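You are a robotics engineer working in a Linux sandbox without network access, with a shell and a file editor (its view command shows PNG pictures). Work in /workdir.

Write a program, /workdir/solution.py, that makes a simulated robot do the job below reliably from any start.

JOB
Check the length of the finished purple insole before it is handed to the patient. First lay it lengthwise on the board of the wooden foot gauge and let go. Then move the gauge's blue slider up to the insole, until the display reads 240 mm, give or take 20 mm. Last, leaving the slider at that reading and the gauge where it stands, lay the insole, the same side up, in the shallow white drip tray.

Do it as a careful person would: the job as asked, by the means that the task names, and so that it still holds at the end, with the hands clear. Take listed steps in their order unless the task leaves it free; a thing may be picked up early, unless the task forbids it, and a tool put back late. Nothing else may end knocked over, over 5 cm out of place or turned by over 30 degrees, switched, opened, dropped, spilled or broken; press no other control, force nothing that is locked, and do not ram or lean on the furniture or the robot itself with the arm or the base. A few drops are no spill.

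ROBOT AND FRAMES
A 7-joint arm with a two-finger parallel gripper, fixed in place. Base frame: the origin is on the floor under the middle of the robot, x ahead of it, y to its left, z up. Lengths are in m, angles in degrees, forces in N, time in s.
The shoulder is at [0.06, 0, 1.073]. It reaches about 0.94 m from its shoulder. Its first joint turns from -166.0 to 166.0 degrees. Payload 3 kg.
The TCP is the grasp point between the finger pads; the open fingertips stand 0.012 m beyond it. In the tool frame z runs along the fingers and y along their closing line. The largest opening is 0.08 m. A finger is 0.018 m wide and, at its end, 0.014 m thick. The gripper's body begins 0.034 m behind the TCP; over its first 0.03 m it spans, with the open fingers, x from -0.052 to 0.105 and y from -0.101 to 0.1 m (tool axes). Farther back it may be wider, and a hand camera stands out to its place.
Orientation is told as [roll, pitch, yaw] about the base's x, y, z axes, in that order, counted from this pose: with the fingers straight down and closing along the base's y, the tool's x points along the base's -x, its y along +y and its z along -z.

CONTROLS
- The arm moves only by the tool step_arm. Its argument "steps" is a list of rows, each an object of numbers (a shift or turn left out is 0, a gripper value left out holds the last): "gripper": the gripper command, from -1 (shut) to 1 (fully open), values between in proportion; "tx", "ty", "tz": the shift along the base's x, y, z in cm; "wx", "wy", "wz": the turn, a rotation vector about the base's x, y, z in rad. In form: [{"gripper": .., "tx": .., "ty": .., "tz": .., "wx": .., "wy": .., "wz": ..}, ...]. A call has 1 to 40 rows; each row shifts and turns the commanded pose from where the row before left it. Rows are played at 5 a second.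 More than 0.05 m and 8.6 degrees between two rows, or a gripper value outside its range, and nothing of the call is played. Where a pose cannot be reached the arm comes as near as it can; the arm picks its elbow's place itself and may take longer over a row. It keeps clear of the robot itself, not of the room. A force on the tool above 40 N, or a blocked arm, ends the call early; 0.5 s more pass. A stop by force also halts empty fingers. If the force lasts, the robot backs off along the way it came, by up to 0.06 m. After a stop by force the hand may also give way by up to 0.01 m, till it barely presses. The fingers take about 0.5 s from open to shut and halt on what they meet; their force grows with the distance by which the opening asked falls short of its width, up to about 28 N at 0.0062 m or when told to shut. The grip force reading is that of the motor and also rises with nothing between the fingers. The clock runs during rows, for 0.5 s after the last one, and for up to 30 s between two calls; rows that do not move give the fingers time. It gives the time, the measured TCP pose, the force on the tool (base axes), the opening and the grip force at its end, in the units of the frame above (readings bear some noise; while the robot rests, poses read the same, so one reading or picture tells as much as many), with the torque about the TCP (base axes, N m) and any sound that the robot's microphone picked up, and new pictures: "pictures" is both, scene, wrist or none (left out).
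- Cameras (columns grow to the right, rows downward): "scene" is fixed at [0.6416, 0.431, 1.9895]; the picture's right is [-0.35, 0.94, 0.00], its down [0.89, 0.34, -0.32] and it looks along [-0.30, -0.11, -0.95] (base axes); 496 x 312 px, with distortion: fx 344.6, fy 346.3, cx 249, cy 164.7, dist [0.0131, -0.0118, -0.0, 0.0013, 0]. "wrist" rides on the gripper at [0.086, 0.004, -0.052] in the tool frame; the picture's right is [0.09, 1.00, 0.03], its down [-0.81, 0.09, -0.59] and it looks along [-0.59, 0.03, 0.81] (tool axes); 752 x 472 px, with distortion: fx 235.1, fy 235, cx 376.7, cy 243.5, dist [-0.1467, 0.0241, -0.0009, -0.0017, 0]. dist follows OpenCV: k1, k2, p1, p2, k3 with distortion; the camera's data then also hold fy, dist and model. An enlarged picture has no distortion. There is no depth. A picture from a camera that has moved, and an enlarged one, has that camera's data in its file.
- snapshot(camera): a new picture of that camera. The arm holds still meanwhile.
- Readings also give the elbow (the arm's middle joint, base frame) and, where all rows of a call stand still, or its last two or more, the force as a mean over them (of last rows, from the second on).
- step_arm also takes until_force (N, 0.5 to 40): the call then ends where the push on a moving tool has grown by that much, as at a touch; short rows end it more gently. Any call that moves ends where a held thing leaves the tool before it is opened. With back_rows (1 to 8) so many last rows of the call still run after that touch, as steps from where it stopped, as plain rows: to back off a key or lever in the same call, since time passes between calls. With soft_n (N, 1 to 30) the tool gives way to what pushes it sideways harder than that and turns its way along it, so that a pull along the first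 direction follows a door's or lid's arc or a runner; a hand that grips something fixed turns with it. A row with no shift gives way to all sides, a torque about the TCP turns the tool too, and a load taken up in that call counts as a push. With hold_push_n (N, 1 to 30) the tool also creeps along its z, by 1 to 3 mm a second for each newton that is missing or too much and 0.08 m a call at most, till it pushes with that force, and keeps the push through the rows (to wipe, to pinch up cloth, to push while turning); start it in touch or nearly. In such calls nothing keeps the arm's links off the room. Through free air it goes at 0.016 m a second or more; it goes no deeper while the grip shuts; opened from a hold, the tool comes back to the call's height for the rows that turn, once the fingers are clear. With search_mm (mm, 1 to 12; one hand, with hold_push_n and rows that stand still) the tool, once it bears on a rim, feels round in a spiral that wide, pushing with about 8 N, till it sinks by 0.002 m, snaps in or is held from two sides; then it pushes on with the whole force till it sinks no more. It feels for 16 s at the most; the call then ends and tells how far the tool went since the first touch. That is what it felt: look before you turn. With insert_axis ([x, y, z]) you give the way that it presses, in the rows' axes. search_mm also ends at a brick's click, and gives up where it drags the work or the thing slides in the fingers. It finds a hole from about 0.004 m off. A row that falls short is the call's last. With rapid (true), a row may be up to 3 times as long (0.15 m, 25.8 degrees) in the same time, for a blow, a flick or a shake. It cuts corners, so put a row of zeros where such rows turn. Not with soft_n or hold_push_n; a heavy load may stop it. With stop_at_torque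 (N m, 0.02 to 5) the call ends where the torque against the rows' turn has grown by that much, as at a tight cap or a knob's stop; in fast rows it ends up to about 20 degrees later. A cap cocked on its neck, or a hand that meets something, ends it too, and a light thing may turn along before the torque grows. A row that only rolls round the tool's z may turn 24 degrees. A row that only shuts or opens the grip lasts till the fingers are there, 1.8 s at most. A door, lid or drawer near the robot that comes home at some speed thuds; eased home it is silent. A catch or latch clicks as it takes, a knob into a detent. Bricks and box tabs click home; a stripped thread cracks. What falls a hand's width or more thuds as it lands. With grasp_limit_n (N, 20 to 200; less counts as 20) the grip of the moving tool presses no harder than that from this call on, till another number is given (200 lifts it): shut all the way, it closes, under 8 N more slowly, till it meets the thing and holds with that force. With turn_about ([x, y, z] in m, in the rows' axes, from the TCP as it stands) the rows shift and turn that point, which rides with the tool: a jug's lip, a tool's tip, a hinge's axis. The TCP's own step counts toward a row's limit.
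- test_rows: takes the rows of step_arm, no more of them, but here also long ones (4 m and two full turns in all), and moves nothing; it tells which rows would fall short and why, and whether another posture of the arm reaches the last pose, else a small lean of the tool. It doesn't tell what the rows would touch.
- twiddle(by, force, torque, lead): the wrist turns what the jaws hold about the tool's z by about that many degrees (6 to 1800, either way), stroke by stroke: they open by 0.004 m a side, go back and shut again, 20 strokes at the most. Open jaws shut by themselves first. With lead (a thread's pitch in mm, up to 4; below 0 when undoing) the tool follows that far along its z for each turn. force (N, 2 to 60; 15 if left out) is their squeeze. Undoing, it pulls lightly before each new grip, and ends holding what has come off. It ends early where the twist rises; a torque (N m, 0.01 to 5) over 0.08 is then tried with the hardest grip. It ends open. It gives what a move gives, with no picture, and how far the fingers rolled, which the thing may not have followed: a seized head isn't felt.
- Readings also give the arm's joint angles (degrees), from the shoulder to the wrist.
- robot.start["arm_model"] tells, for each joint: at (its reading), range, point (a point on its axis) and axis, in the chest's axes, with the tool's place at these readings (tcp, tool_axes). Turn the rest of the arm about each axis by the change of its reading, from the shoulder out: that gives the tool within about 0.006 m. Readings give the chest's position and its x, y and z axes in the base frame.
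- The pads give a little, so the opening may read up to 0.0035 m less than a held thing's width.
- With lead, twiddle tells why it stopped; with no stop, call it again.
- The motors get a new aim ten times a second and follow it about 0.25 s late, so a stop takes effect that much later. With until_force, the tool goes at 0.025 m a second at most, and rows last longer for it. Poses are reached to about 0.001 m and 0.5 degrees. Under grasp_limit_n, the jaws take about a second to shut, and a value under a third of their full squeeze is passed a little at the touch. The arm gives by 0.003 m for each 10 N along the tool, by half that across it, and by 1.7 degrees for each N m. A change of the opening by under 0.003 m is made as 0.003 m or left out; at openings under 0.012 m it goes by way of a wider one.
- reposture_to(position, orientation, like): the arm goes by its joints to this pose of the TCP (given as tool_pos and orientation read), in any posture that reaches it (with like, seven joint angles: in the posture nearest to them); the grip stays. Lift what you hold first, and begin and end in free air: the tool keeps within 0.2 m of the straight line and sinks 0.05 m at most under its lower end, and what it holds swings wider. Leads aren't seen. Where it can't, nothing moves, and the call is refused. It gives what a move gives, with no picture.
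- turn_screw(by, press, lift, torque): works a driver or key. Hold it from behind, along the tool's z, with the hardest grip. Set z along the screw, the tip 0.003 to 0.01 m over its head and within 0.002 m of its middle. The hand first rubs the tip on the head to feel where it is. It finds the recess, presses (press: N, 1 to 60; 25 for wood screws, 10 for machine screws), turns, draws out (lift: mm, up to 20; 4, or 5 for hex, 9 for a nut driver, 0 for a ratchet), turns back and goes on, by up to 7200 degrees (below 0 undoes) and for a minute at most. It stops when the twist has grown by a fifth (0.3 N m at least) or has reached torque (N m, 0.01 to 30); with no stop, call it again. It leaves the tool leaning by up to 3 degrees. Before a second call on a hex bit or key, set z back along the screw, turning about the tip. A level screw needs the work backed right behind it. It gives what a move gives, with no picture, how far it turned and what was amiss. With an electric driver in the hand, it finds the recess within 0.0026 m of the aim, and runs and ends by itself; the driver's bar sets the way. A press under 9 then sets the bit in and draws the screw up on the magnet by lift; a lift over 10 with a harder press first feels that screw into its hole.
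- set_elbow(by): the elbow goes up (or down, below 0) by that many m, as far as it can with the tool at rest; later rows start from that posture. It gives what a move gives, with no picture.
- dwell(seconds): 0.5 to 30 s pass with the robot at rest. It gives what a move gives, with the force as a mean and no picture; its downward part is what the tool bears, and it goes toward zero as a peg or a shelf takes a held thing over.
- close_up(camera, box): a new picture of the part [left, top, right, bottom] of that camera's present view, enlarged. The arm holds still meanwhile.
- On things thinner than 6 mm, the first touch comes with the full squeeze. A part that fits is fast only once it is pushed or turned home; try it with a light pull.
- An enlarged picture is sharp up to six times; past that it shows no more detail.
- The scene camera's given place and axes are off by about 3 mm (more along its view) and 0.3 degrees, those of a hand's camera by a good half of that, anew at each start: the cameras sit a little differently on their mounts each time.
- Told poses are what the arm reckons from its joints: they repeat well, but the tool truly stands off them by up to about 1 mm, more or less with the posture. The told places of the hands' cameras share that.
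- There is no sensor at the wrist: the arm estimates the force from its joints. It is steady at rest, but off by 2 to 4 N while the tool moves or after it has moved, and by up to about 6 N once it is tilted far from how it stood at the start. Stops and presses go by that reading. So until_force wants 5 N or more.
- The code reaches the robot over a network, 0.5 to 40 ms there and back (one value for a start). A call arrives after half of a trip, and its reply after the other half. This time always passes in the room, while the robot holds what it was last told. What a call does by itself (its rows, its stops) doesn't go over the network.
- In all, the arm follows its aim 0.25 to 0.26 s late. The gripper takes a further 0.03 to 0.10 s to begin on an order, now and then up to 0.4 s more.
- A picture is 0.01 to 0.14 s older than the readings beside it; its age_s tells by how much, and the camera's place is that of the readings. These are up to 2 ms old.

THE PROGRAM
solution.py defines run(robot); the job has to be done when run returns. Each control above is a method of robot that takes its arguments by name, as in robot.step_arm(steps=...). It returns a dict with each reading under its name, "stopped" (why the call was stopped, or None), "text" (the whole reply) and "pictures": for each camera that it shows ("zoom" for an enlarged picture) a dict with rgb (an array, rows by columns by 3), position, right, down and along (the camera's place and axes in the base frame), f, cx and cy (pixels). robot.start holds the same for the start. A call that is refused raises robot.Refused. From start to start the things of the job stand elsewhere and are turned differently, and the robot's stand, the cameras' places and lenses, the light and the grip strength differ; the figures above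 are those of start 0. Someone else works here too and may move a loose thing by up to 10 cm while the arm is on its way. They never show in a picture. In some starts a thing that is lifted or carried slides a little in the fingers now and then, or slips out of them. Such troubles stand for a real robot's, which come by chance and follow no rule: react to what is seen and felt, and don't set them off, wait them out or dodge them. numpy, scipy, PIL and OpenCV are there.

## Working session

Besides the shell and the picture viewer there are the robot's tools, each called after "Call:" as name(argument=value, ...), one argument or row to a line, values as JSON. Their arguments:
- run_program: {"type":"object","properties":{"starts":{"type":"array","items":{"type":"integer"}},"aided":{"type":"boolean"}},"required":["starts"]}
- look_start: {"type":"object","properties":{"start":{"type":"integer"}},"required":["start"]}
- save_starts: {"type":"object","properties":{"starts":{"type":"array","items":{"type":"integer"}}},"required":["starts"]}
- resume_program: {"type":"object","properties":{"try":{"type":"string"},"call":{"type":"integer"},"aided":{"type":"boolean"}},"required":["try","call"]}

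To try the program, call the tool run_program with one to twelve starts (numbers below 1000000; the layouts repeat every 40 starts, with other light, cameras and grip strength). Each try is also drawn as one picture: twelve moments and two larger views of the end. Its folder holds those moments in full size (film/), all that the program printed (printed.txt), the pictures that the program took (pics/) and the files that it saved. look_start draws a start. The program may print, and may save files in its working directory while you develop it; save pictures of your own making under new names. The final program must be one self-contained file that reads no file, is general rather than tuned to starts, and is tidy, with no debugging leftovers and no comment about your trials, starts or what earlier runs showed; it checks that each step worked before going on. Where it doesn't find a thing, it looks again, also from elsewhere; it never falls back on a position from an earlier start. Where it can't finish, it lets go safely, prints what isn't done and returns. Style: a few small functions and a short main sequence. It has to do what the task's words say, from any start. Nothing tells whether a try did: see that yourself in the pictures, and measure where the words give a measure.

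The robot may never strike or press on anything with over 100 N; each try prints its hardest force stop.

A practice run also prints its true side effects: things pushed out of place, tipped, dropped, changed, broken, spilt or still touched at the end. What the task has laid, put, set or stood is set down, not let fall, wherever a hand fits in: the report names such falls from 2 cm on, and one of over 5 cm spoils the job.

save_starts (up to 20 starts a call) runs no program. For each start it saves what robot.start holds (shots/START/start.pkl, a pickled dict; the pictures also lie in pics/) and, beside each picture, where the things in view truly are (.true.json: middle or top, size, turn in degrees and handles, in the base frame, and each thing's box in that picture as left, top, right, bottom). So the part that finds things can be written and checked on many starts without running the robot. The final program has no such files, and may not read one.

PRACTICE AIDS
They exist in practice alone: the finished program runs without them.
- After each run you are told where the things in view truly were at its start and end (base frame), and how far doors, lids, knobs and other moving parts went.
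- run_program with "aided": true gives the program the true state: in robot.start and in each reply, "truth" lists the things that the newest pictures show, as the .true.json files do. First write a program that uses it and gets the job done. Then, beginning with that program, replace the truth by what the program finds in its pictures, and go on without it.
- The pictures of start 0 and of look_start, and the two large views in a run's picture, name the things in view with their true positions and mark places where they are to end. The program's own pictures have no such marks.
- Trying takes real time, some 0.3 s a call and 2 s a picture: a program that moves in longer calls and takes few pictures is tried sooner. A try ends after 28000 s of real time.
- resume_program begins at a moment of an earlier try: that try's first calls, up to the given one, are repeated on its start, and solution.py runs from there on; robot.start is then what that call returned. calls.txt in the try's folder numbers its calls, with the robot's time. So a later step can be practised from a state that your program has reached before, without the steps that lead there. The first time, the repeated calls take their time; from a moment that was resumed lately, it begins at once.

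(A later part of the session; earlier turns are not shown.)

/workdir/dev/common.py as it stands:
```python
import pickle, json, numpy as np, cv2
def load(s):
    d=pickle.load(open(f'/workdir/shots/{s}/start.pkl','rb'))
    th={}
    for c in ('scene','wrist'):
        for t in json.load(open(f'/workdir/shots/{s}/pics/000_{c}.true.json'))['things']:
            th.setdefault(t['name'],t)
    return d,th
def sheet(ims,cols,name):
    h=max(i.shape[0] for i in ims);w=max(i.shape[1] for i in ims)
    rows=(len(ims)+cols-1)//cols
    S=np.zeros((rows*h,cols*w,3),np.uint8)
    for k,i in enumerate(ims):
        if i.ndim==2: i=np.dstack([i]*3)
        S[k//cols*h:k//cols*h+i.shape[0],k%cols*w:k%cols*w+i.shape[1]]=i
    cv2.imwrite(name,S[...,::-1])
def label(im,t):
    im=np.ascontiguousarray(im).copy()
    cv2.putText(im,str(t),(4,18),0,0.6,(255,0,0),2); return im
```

View /workdir/dev/sc0.png

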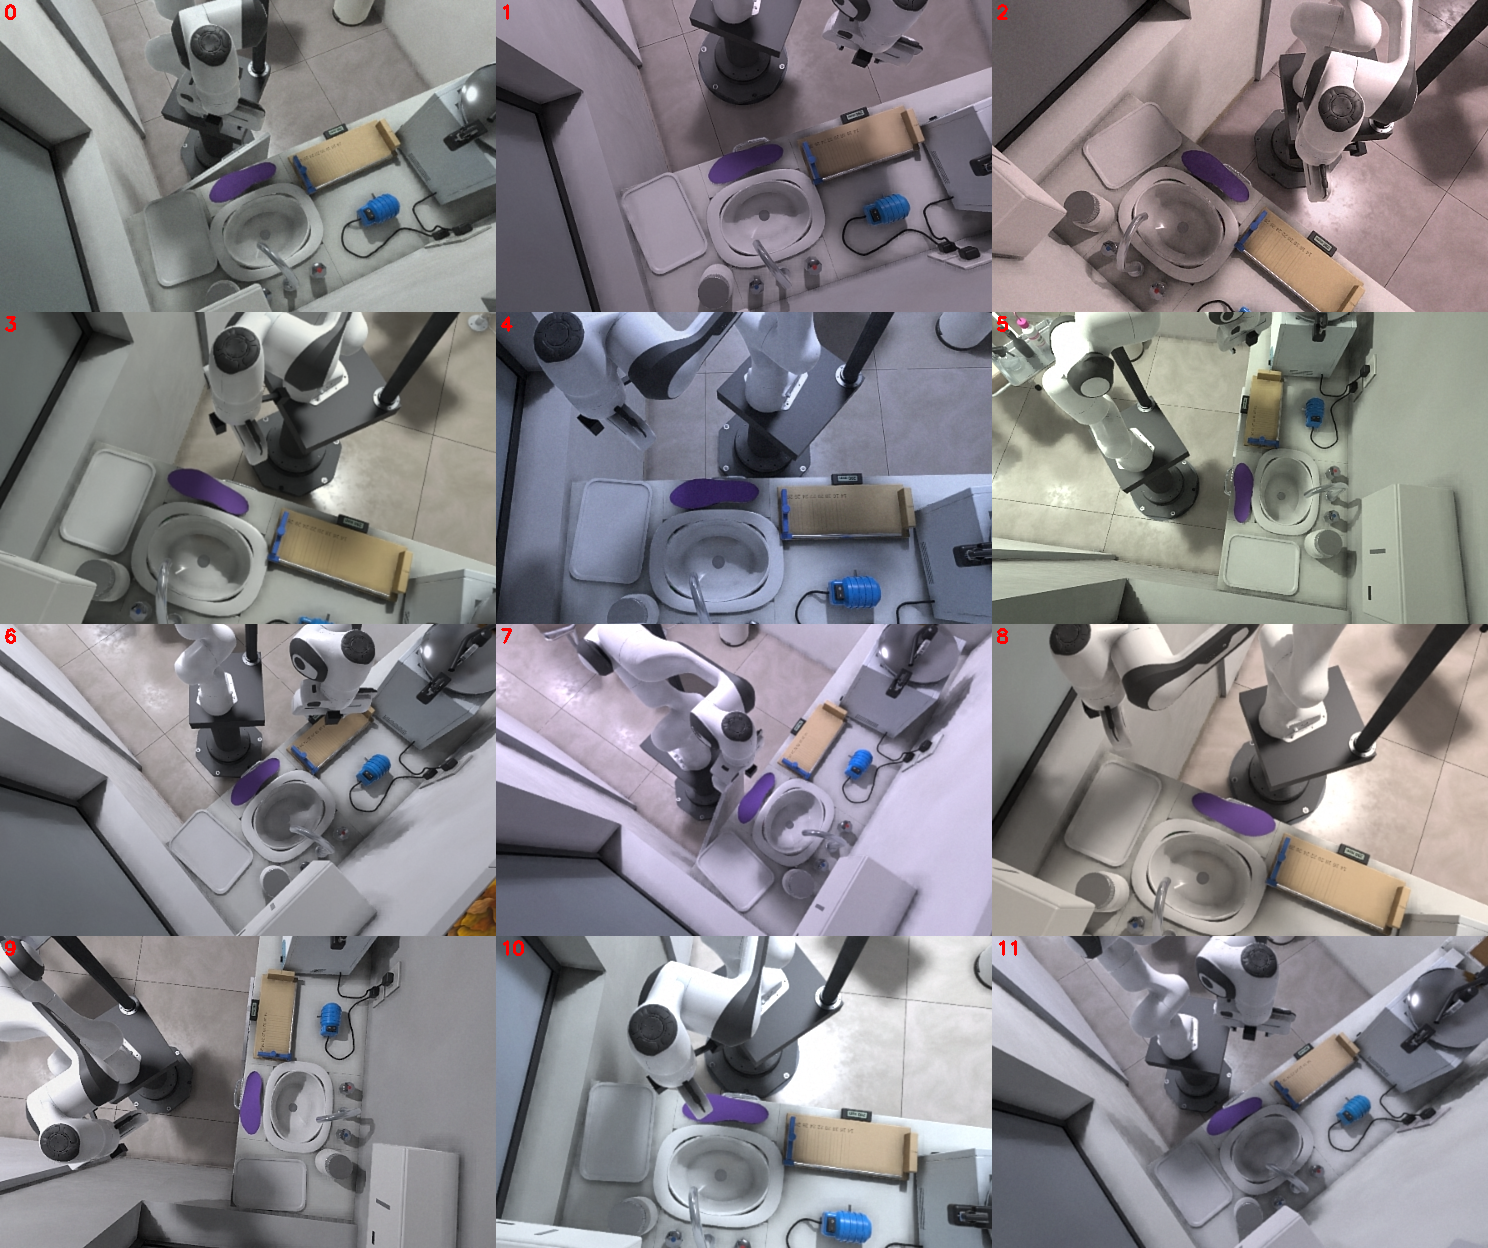

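View /workdir/dev/wr0.png

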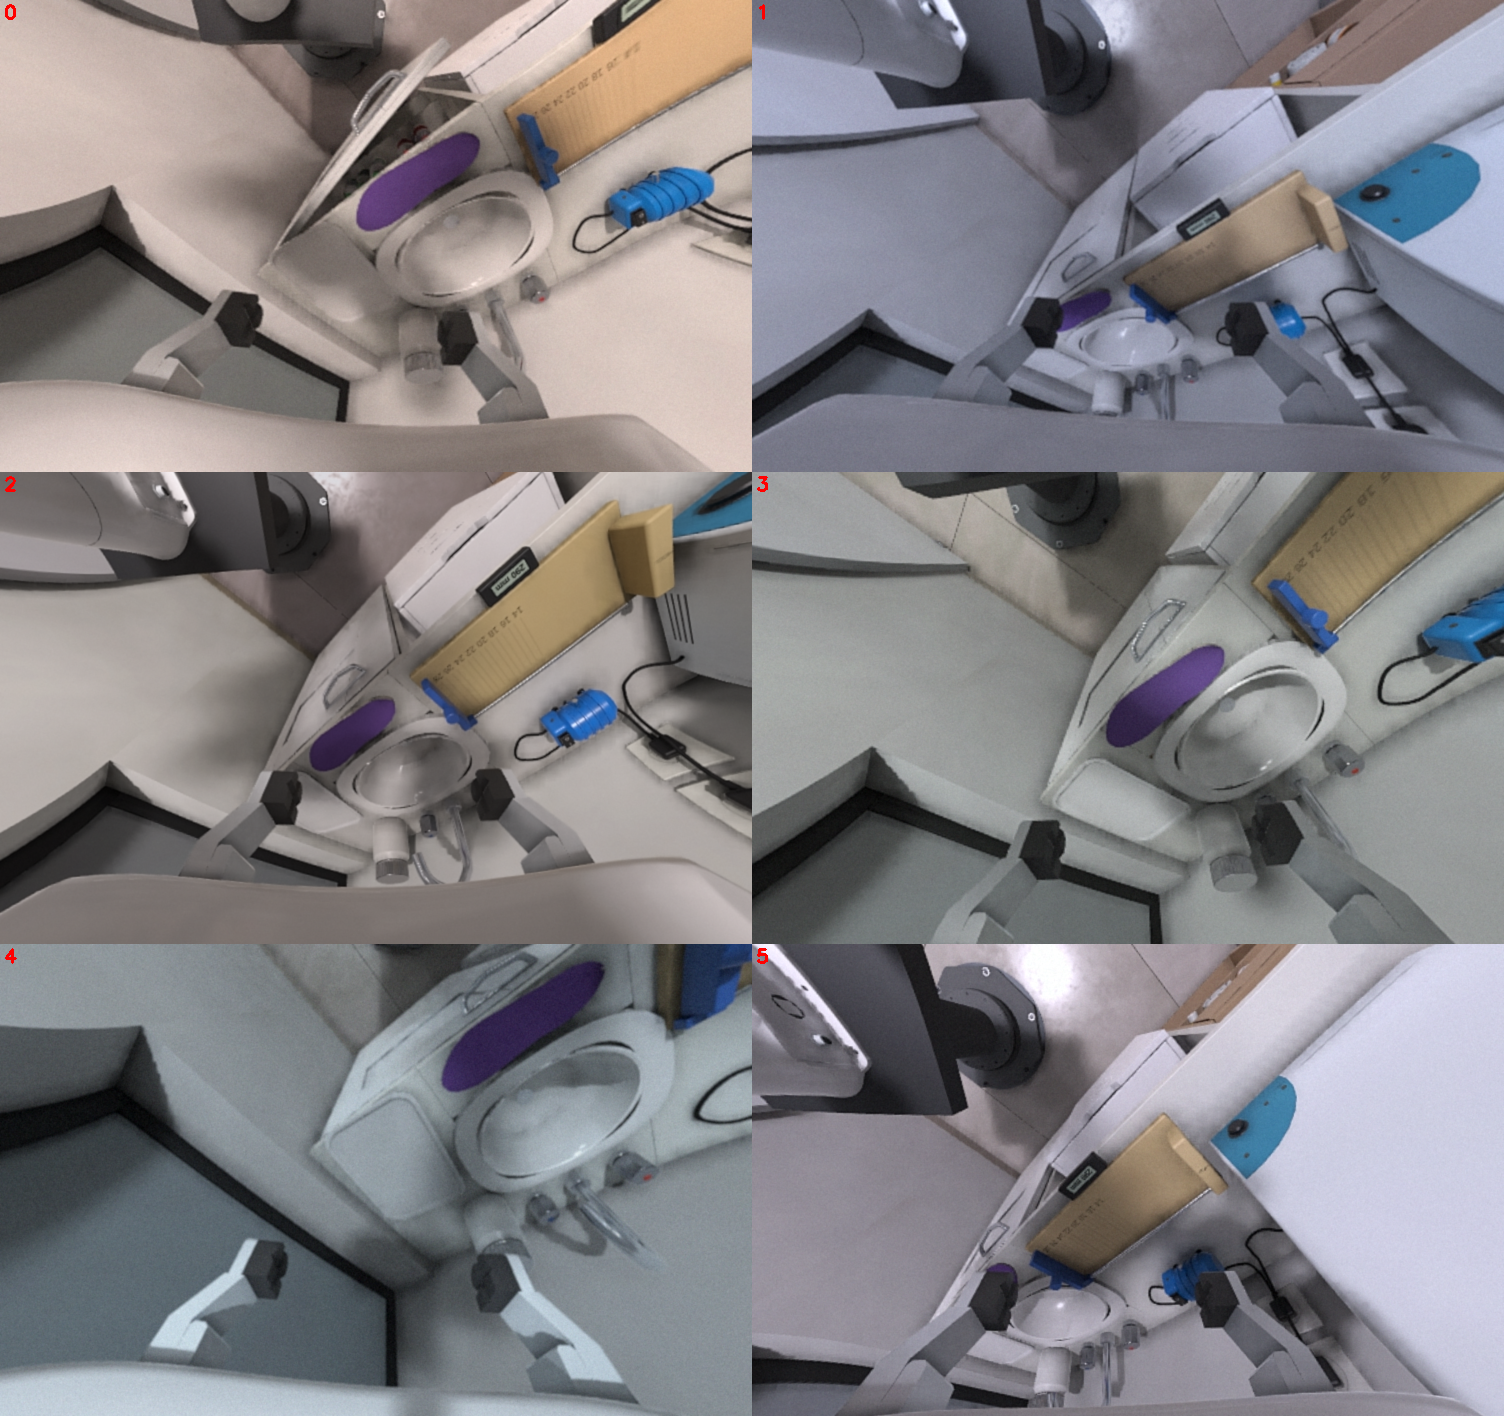

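```bash
cd /workdir; cat > solution.py <<'E'
import numpy as np, cv2, pickle
from scipy.spatial.transform import Rotation as Rot

def rot(o): return Rot.from_euler('xyz', o, degrees=True)
class Arm:
    def __init__(s, robot): s.r=robot; s.now=robot.start
    def rows(s,pos,ori,step=0.04,turn=8):
        d=np.array(pos)-s.now['tool_pos']; w=(rot(ori)*rot(s.now['orientation']).inv()).as_rotvec()
        n=int(max(1,np.ceil(np.linalg.norm(d)/step),np.ceil(np.degrees(np.linalg.norm(w))/turn)))
        return [dict(zip(('tx','ty','tz','wx','wy','wz'),map(float,np.r_[d*100/n,w/n])))]*n
    def go(s,pos,ori,**k):
        s.now=s.r.step_arm(steps=s.rows(pos,ori),**k); print(s.now['text']); return s.now
def run(robot):
    T={t['name']:t for t in robot.start['truth']}
    print(robot.start['truth'])
    b=T['foot gauge board']; a=np.radians(b['yaw']); U=np.array([np.cos(a),np.sin(a),0]);V=np.array([-np.sin(a),np.cos(a),0]);Z=np.array([0,0,1.]);O=np.array(b['top'])
    P=lambda u,v,z:O+u*U+v*V+z*Z
    A=Arm(robot); y=b['yaw']; log=[]
    for box in ([280,110,410,200],[200,150,290,210],[130,180,240,295]):
        log.append(robot.close_up(camera='scene',box=box)); print(log[-1]['text'])
    log.append(A.go(P(.58,0,.22),[0,0,y+90],pictures='both'))
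    log.append(A.go(P(.58,0.03,.12),[0,0,y+90],pictures='both'))
    log.append(A.go(P(.34,-.055,.08),[0,0,y+90],pictures='wrist'))
    log.append(A.go(P(.34,-.055,.2),[0,0,y+180],pictures='wrist'))
    log.append(A.go(P(.32,-.055,.08),[0,0,y+180],pictures='wrist'))
    log.append(A.go(P(.16,0,.12),[0,0,y+180],pictures='wrist'))
    log.append(A.go(P(.0,0,.12),[0,0,y+180],pictures='both'))
    log.append(A.go(P(.1,0,.1),[0,0,y+90],pictures='both'))
    log.append(A.go(P(.1,-.12,.06),[0,0,y+90],pictures='wrist'))
    log.append(A.go(P(.34,-.16,.04),[0,0,y+90],pictures='wrist'))
    log.append(robot.close_up(camera='wrist',box=[200,150,560,376]))
    pickle.dump(log,open('log.pkl','wb'))
E
```

```text
(no output)
```

Call:
run_program(
  starts=[0],
  aided=true,
)

```text
start 0: the program ran to its end; ended at 21 s after 14 calls; force stops 0; side effects: none; picture: runs/003_start0/film.png
truly, at the start (base frame, m): finished insole middle [0.368, 0.304, 0.939], turned -46.0 degrees; foot gauge board top [0.171, 0.587, 0.944], turned -46.0 degrees; foot gauge slider middle [0.288, 0.477, 0.963], slid to 0.0 (shut 0.0, open 0.13); drip mat top [0.595, 0.186, 0.934], turned 38.0 degrees; drip tray middle [0.595, 0.186, 0.934], turned 38.0 degrees; cotton jar lid middle [0.707, 0.381, 1.061], turned -46.0 degrees
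truly, at the end (base frame, m): finished insole middle [0.368, 0.304, 0.939], turned -46.0 degrees; foot gauge board top [0.171, 0.587, 0.944], turned -46.0 degrees; foot gauge slider middle [0.288, 0.477, 0.963], slid to 0.0 (shut 0.0, open 0.13); drip mat top [0.595, 0.186, 0.934], turned 38.0 degrees; drip tray middle [0.595, 0.186, 0.934], turned 38.0 degrees; foot gauge middle [0.167, 0.57, 0.96], turned -46.0 degrees; cotton jar middle [0.707, 0.381, 1.002], turned -46.0 degrees; cotton jar lid middle [0.707, 0.381, 1.061], turned -46.0 degrees; cold tap middle [0.665, 0.482, 0.967], turned to 0.0 degrees (shut 0.0, open 120.0)
truly, parts that move: foot gauge slider slides from 0 (shut) to 130 (open) mm: 0 at the start, 0 to 0 on the way, 0 at the end; towel dispenser cover turns from 0 (shut) to 92 (open) degrees: -0 at the start, -0 to -0 on the way, -0 at the end; cold tap turns from 0 (shut) to 120 (open) degrees: 0 at the start, 0 to 0 on the way, 0 at the end; hot tap turns from 0 (shut) to 120 (open) degrees: 0 at the start, 0 to 0 on the way, 0 at the end; air pump power switch turns from -10 (shut) to 10 (open) degrees: -10 at the start, -10 to -10 on the way, -10 at the end; pot autoclave latch turns from 0 (shut) to 90 (open) degrees: 0 at the start, 0 to 0 on the way, 0 at the end; pot autoclave start button slides from 0 (shut) to 3 (open) mm: -0 at the start, -0 to -0 on the way, -0 at the end; pot autoclave lid turns from 0 (shut) to 95 (open) degrees: -0 at the start, -0 to -0 on the way, -0 at the end
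.3192, 1.0248]
orientation: [0.3, -0.1, 133.9]
wrist_force: [0.7, -1.5, 1.6]
torque: [0.2, 0.04, -0.06]
opening: 0.0801
grip_force: 0.0
joint angles: [59.4, -16.4, -11.9, 143.3, -4.0, 53.1, -83.4]
elbow: [0.069, -0.0191, 1.399]
joints allow a turn about the tool's z of: [210.0, -130.0]
chest position: [-0.0001, -0.0001, 1.0728]
chest axes: [[1.0, 0.0, 0.0], [0.0, 1.0, 0.0001], [0.0, -0.0001, 1.0]]
time: 12.8
tool_pos: [0.2815, 0.4717, 1.0635]
orientation: [-0.1, 0.3, 134.2]
wrist_force: [2.1, -0.8, 1.2]
torque: [0.13, 0.17, 0.0]
opening: 0.0801
grip_force: 0.0
joint angles: [66.0, -4.0, -1.0, 124.4, -0.4, 59.5, -69.1]
elbow: [0.0859, 0.055, 1.3941]
joints allow a turn about the tool's z of: [180.0, -140.0]
chest position: [-0.0001, -0.0, 1.0728]
chest axes: [[1.0, 0.0, 0.0], [0.0, 1.0, 0.0], [0.0, 0.0, 1.0]]
time: 14.1
tool_pos: [0.1713, 0.5874, 1.0639]
orientation: [-0.2, 0.3, 134.2]
wrist_force: [1.0, -1.8, 0.0]
torque: [0.3, 0.06, 0.0]
opening: 0.0801
grip_force: 0.1
joint angles: [72.5, 9.0, 7.3, 108.1, -1.7, 63.0, -53.8]
elbow: [0.089, 0.1272, 1.3719]
joints allow a turn about the tool's z of: [170.0, -150.0]
chest position: [-0.0001, -0.0, 1.0728]
chest axes: [[1.0, 0.0, 0.0], [0.0, 1.0, 0.0], [0.0, 0.0, 1.0]]
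time: 17.1
tool_pos: [0.2416, 0.5149, 1.0439]
orientation: [0.1, -0.4, 43.5]
wrist_force: [-0.2, -0.4, 2.6]
torque: [0.08, -0.05, -0.03]
opening: 0.0801
grip_force: 0.1
joint angles: [68.1, 1.0, 2.5, 121.5, -0.2, 57.1, 27.3]
elbow: [0.0901, 0.0831, 1.3871]
joints allow a turn about the tool's z of: [90.0, -230.0]
chest position: [-0.0001, -0.0, 1.0728]
chest axes: [[1.0, 0.0, 0.0], [0.0, 1.0, 0.0], [0.0, 0.0, 1.0]]
time: 18.4
tool_pos: [0.153, 0.4313, 1.0039]
orientation: [0.2, -0.2, 44.2]
wrist_force: [1.9, -0.5, 1.8]
torque: [0.18, 0.22, 0.06]
opening: 0.0801
grip_force: 0.1
joint angles: [77.9, -13.3, -0.1, 144.2, 0.1, 48.8, 33.5]
elbow: [0.0621, 0.0079, 1.399]
joints allow a turn about the tool's z of: [90.0, -250.0]
chest position: [-0.0001, -0.0, 1.0728]
chest axes: [[1.0, 0.0, 0.0], [0.0, 1.0, 0.0], [0.0, 0.0, 1.0]]
time: 20.5
tool_pos: [0.2926, 0.2311, 0.9837]
orientation: [0.0, 0.1, 44.3]
wrist_force: [1.2, -0.1, 1.9]
torque: [0.07, 0.13, -0.02]
opening: 0.0801
grip_force: 0.1
joint angles: [60.4, -34.1, -17.2, 164.1, -12.5, 49.6, 10.0]
elbow: [0.0259, -0.1099, 1.379]
joints allow a turn about the tool's z of: [140.0, -260.0]
chest position: [-0.0001, -0.0, 1.0728]
chest axes: [[1.0, -0.0001, 0.0], [0.0001, 1.0, 0.0], [0.0, 0.0, 1.0]]
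```

```bash
cd /workdir; ls runs/003_start0 runs/003_start0/pics; cat runs/003_start0/calls.txt | cut -c1-200; head -60 runs/003_start0/printed.txt | cut -c1-250; cat runs/003_start0/pics/*1_zoom.json
```

```text
runs/003_start0:
calls.txt
film
film.png
log.pkl
pics
printed.txt
solution.py

runs/003_start0/pics:
000_scene.json
000_scene.png
000_wrist.json
000_wrist.png
001_zoom.json
001_zoom.png
002_zoom.json
002_zoom.png
003_zoom.json
003_zoom.png
004_scene.json
004_scene.png
004_wrist.json
004_wrist.png
005_scene.json
005_scene.png
005_wrist.json
005_wrist.png
006_wrist.json
006_wrist.png
007_wrist.json
007_wrist.png
009_wrist.json
009_wrist.png
010_wrist.json
010_wrist.png
011_scene.json
011_scene.png
011_wrist.json
011_wrist.png
012_scene.json
012_scene.png
012_wrist.json
012_wrist.png
013_wrist.json
013_wrist.png
014_wrist.json
014_wrist.png
015_zoom.json
015_zoom.png
1 0.0 s close_up
2 0.1 s close_up
3 0.1 s close_up
4 2.8 s step_arm
5 4.1 s step_arm
6 6.2 s step_arm
7 9.9 s step_arm
8 11.3 s step_arm
9 12.8 s step_arm
10 14.1 s step_arm
11 17.1 s step_arm
12 18.4 s step_arm
13 20.5 s step_arm
14 20.6 s close_up
[{'name': 'finished insole', 'centre': [0.368, 0.304, 0.939], 'size': [0.235, 0.079, 0.017], 'yaw': -46.0, 'tilt': 0, 'foot_top_z': [0.93, 0.947]}, {'name': 'foot gauge board', 'top': [0.171, 0.587, 0.944], 'size': [0.27, 0.11], 'yaw': -46.0}, {'name
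3.48 times; it has an f, cx and cy of its own
5.21 times; it has an f, cx and cy of its own
2.73 times; it has an f, cx and cy of its own
time: 2.8
tool_pos: [0.5735, 0.1702, 1.1637]
orientation: [0.1, 0.0, 43.9]
wrist_force: [0.9, -1.1, 1.8]
torque: [0.2, 0.1, 0.06]
opening: 0.0801
grip_force: 0.1
joint angles: [33.4, -4.0, -14.6, 109.3, -1.0, 74.5, -24.8]
elbow: [0.12, 0.0139, 1.394]
joints allow a turn about the tool's z of: [140.0, -180.0]
chest position: [-0.0001, -0.0, 1.0728]
chest axes: [[1.0, 0.0, 0.0], [0.0, 1.0, 0.0], [0.0, 0.0, 1.0]]
time: 4.1
tool_pos: [0.5954, 0.19, 1.0646]
orientation: [0.1, 0.0, 43.9]
wrist_force: [0.7, -0.6, 1.1]
torque: [0.14, 0.1, -0.04]
opening: 0.0801
grip_force: 0.0
joint angles: [32.9, 4.0, -13.7, 114.7, 1.1, 61.5, -25.2]
elbow: [0.156, 0.0391, 1.3828]
joints allow a turn about the tool's z of: [140.0, -180.0]
chest position: [-0.0001, -0.0, 1.0728]
chest axes: [[1.0, 0.0, 0.0], [0.0, 1.0, 0.0], [0.0, 0.0, 1.0]]
time: 6.2
tool_pos: [0.368, 0.304, 1.0237]
orientation: [-0.1, -0.1, 44.3]
wrist_force: [1.0, -0.1, 1.8]
torque: [0.05, 0.1, -0.1]
opening: 0.0801
grip_force: 0.2
joint angles: [45.7, -16.4, -1.0, 144.0, -0.5, 52.4, 0.8]
elbow: [0.0537, -0.008, 1.3989]
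joints allow a turn about the tool's z of: [120.0, -220.0]
chest position: [-0.0001, -0.0, 1.0728]
chest axes: [[1.0, 0.0001, 0.0], [-0.0001, 1.0, 0.0], [0.0, 0.0, 1.0]]
time: 9.9
tool_pos: [0.3681, 0.3033, 1.1427]
orientation: [-0.3, 0.0, 133.9]
wrist_force: [0.4, 0.1, 0.5]
torque: [0.04, 0.07, -0.04]
opening: 0.0801
grip_force: 0.0
joint angles: [59.1, -23.5, -12.7, 131.8, -5.4, 71.0, -84.7]
elbow: [0.049, -0.0542, 1.3952]
joints allow a turn about the tool's z of: [230.0, -170.0]
chest position: [-0.0001, -0.0, 1.0728]
chest axes: [[1.0, 0.0, 0.0], [0.0, 1.0, 0.0], [0.0, 0.0, 1.0]]
time: 11.3
tool_pos: [0.3541, 0.3192, 1.0248]
orientation: [0.3, -0.1, 133.9]
wrist_force: [0.7, -1.5, 1.6]
torque: [0.2, 0.04, -0.06]
opening: 0.0801
grip_force: 0.0
joint angles: [59.4, -16.4, -11.9, 143.3, -4.0, 53.1, -83.4]
{"position": [0.6416, 0.431, 1.9895], "right": [-0.3538, 0.9353, 0.0], "down": [0.8864, 0.3353, -0.3192], "along": [-0.2985, -0.1129, -0.9477], "f": 1199.1, "cx": -84.9, "cy": 189.2, "age_s": 0.025}
```

View /workdir/runs/003_start0/film.png

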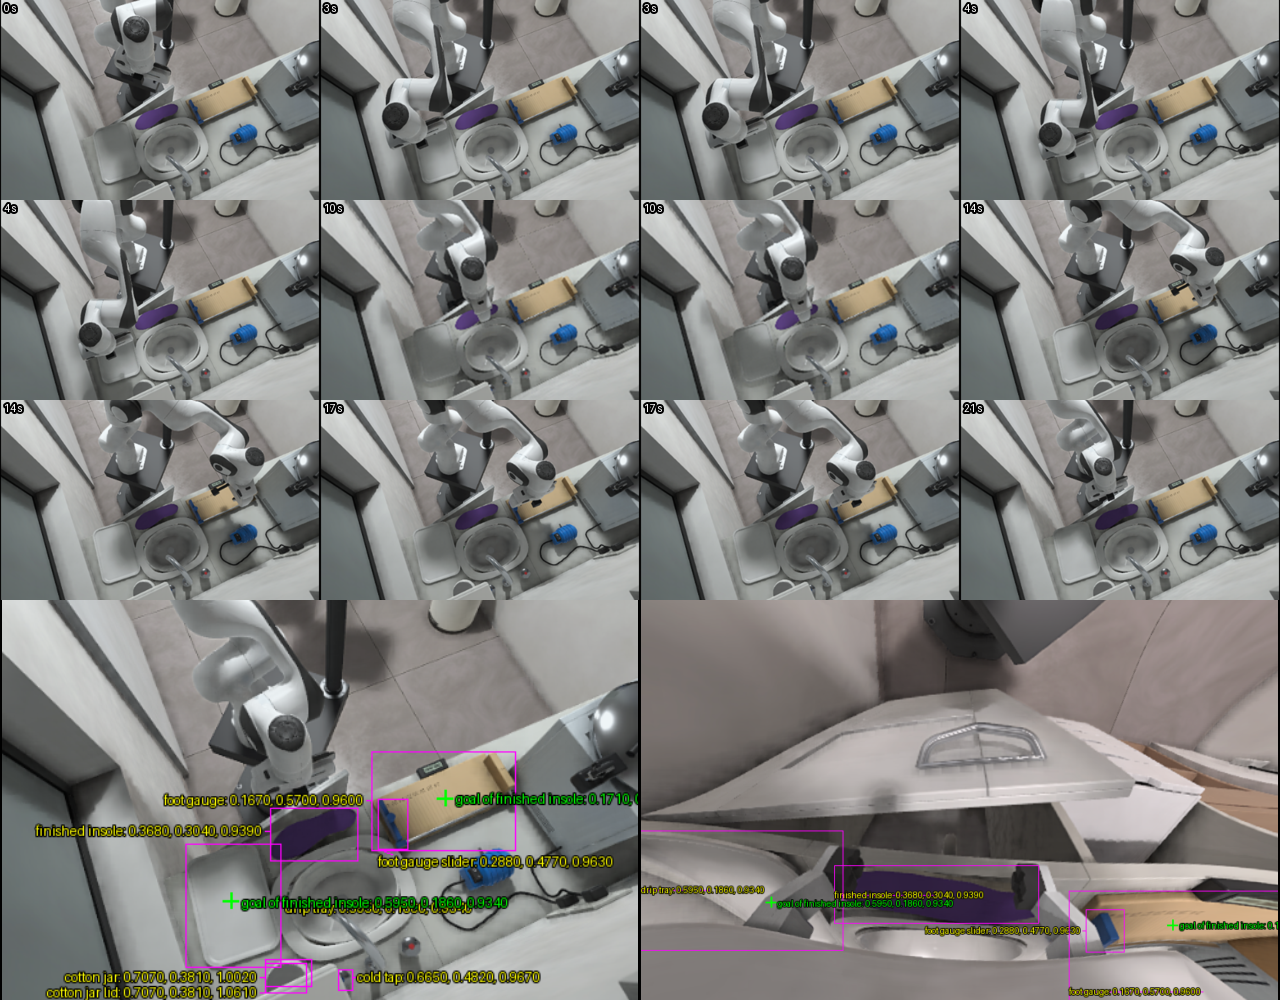

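```bash
cd /workdir; cat > dev/show.py <<'E'
import sys
from common import *
run=sys.argv[1]; cols=int(sys.argv[2]); sc=float(sys.argv[3])
ims=[label(cv2.resize(cv2.imread(f'/workdir/runs/{run}/pics/{n}.png')[...,::-1],None,fx=sc,fy=sc,interpolation=cv2.INTER_AREA),n) for n in sys.argv[5:]]
sheet(ims,cols,'/workdir/dev/'+sys.argv[4]+'.png')
E
python3 dev/show.py 003_start0 3 1 a 001_zoom 002_zoom 003_zoom 005_scene 011_scene 012_scene;python3 dev/show.py 003_start0 2 1 b 004_wrist 006_wrist 009_wrist 010_wrist 011_wrist 012_wrist
```

```text
(no output)
```

View /workdir/dev/a.png

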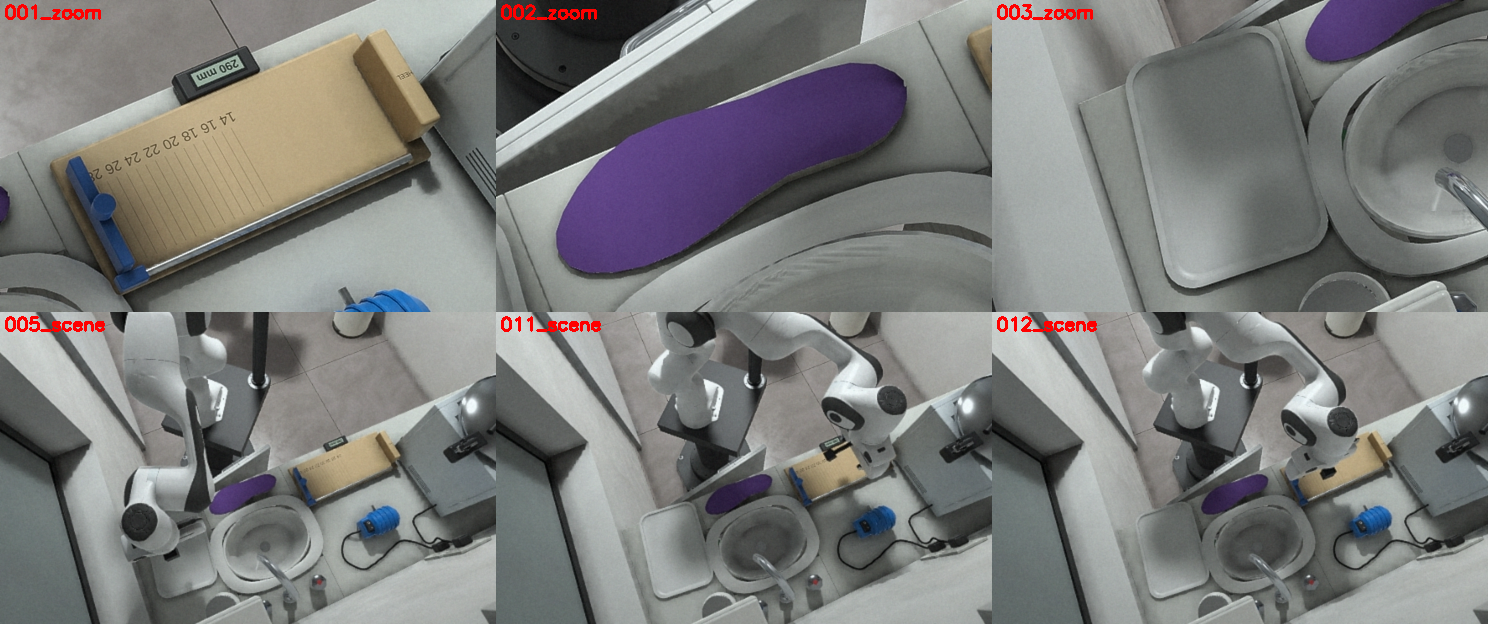

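View /workdir/dev/b.png

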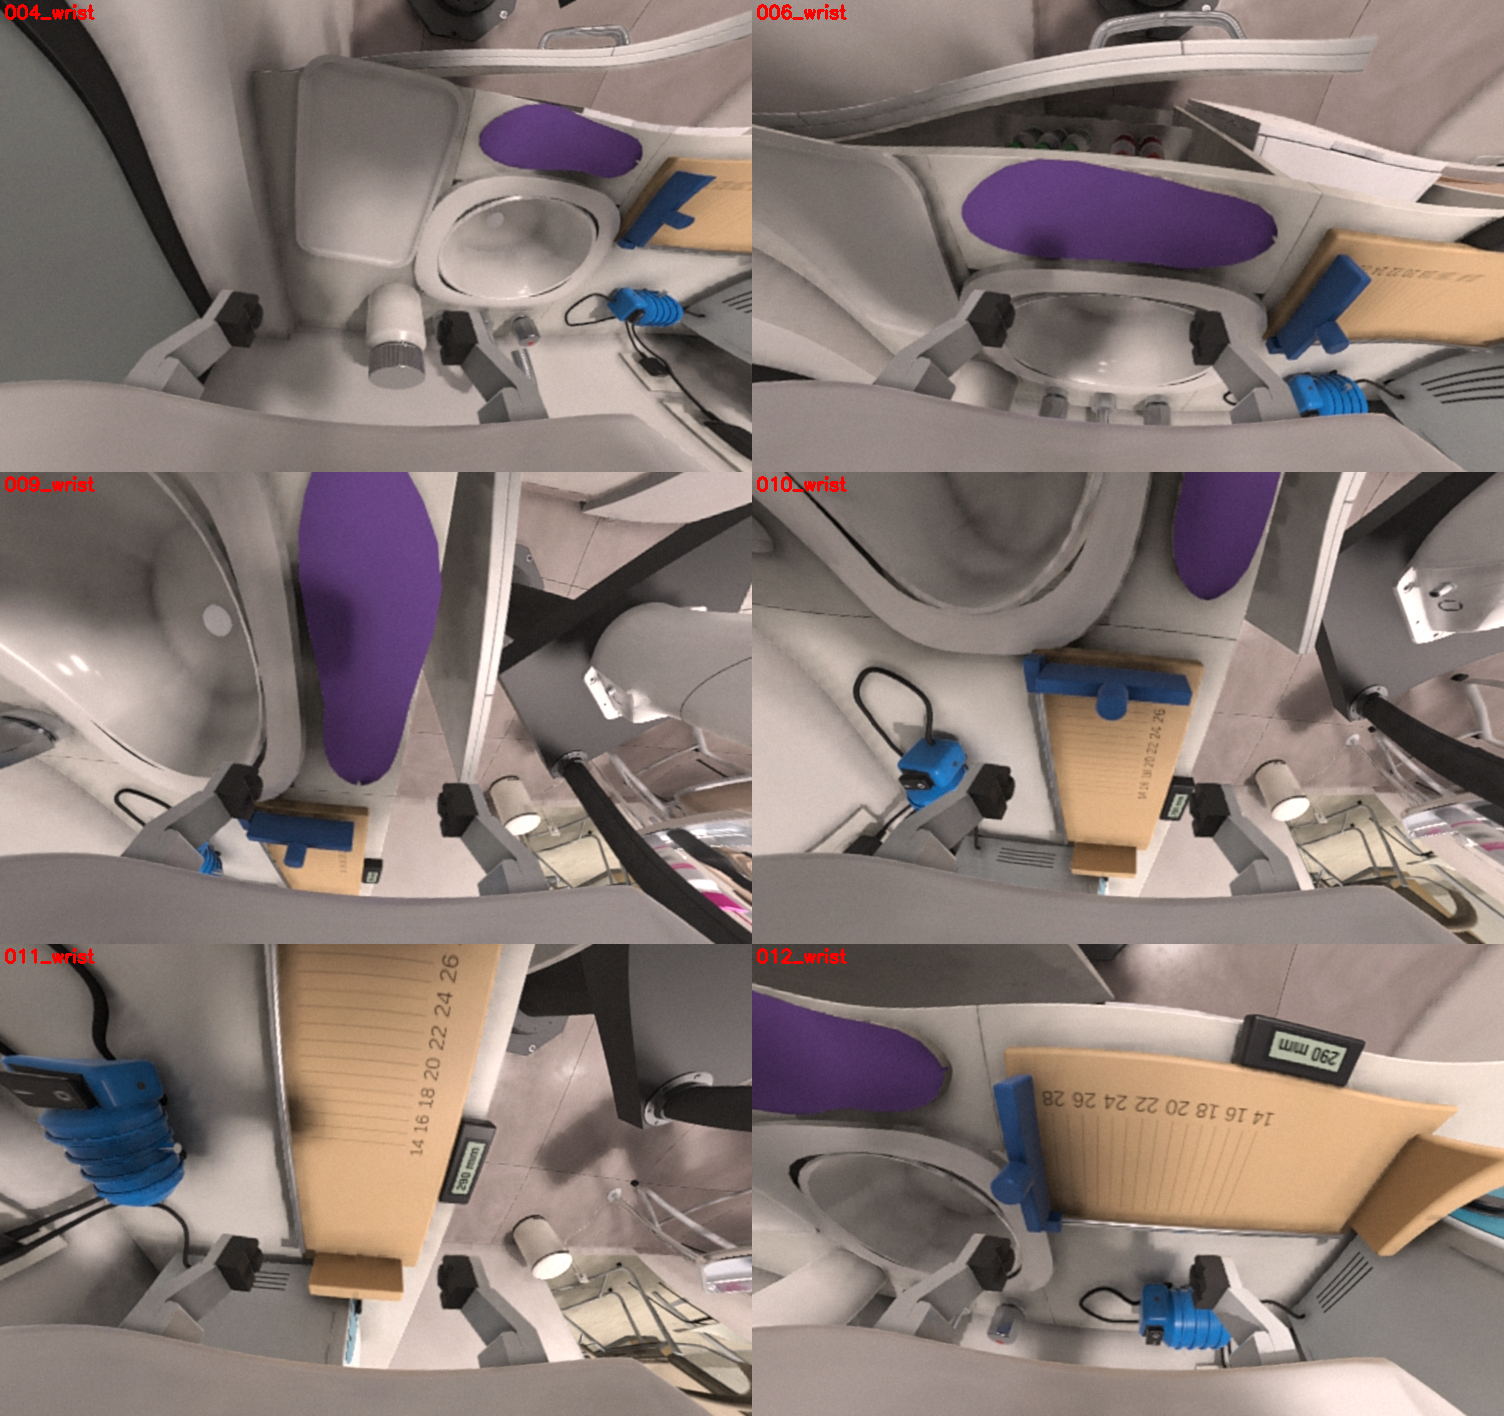

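```bash
cd /workdir; cat >> dev/common.py <<'E'
def project(p, X):
    X=np.asarray(X,float)-p['position']
    z=X@np.asarray(p['along']); x=X@np.asarray(p['right'])/z; y=X@np.asarray(p['down'])/z
    k1,k2,p1,p2,k3=p.get('dist',np.zeros(5))
    r=x*x+y*y; g=1+r*(k1+r*(k2+r*k3))
    u=x*g+2*p1*x*y+p2*(r+2*x*x); v=y*g+p1*(r+2*y*y)+2*p2*x*y
    out=np.stack([p['f']*u+p['cx'],p.get('fy',p['f'])*v+p['cy']],-1)
    out[z<=0.01]=-1e4
    return out
def rays(p,px):
    K=np.array([[p['f'],0,p['cx']],[0,p.get('fy',p['f']),p['cy']],[0,0,1.]])
    n=cv2.undistortPointsIter(np.asarray(px,float).reshape(-1,1,2),K,np.asarray(p.get('dist',np.zeros(5)),float),None,None,(3,50,1e-9)).reshape(-1,2)
    return n[:,:1]*np.asarray(p['right'])+n[:,1:]*np.asarray(p['down'])+np.asarray(p['along'])
def onplane(p,px,z):
    d=rays(p,px); return p['position']+d*((z-p['position'][2])/d[:,2])[:,None]
def pic(run,n):
    p=json.load(open(f'/workdir/runs/{run}/pics/{n}.json'))
    p={k:(np.array(v,float) if isinstance(v,list) else v) for k,v in p.items()}
    p['rgb']=cv2.imread(f'/workdir/runs/{run}/pics/{n}.png')[...,::-1].copy(); return p
def ortho(p,O,yaw,ur,vr,res=0.0005,grid=0.02):
    a=np.radians(yaw);U=np.array([np.cos(a),np.sin(a),0]);V=np.array([-np.sin(a),np.cos(a),0])
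    u=np.arange(ur[0],ur[1],res);v=np.arange(vr[1],vr[0],-res)
    X=np.asarray(O)+u[None,:,None]*U+v[:,None,None]*V
    m=project(p,X).astype(np.float32)
    im=cv2.remap(p['rgb'],m[...,0],m[...,1],cv2.INTER_CUBIC)
    if grid:
        o=im.copy()
        for g in np.arange(np.ceil(ur[0]/grid),ur[1]/grid):
            c=int(round((g*grid-ur[0])/res)); cv2.line(o,(c,0),(c,9999),(0,255,0),1); cv2.putText(im,str(int(round(g*grid*1000))),(c,10),0,.35,(255,0,0),1)
        for g in np.arange(np.ceil(vr[0]/grid),vr[1]/grid):
            c=int(round((vr[1]-g*grid)/res)); cv2.line(o,(0,c),(9999,c),(0,255,0),1); cv2.putText(im,str(int(round(g*grid*1000))),(0,c),0,.35,(255,0,0),1)
        im=cv2.addWeighted(im,.75,o,.25,0)
    return im
E
cat > dev/m1.py <<'E'
from common import *
r='003_start0'
O=[0.171,0.587,0.944]
sheet([label(ortho(pic(r,n),O,-45.7,(-.18,.2),(-.11,.1)),n) for n in ('001_zoom','010_wrist','011_wrist','012_wrist','013_wrist','007_wrist')],2,'dev/a.png')
O=[0.368,0.304,0.937]
sheet([label(ortho(pic(r,n),O,-45.7,(-.15,.15),(-.07,.09),0.0004),n) for n in ('002_zoom','004_wrist','006_wrist','007_wrist','009_wrist','014_wrist')],2,'dev/b.png')
E
python3 dev/m1.py; python3 dev/show.py 003_start0 2 1 c 013_wrist 015_zoom
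```

```text
(no output)
```

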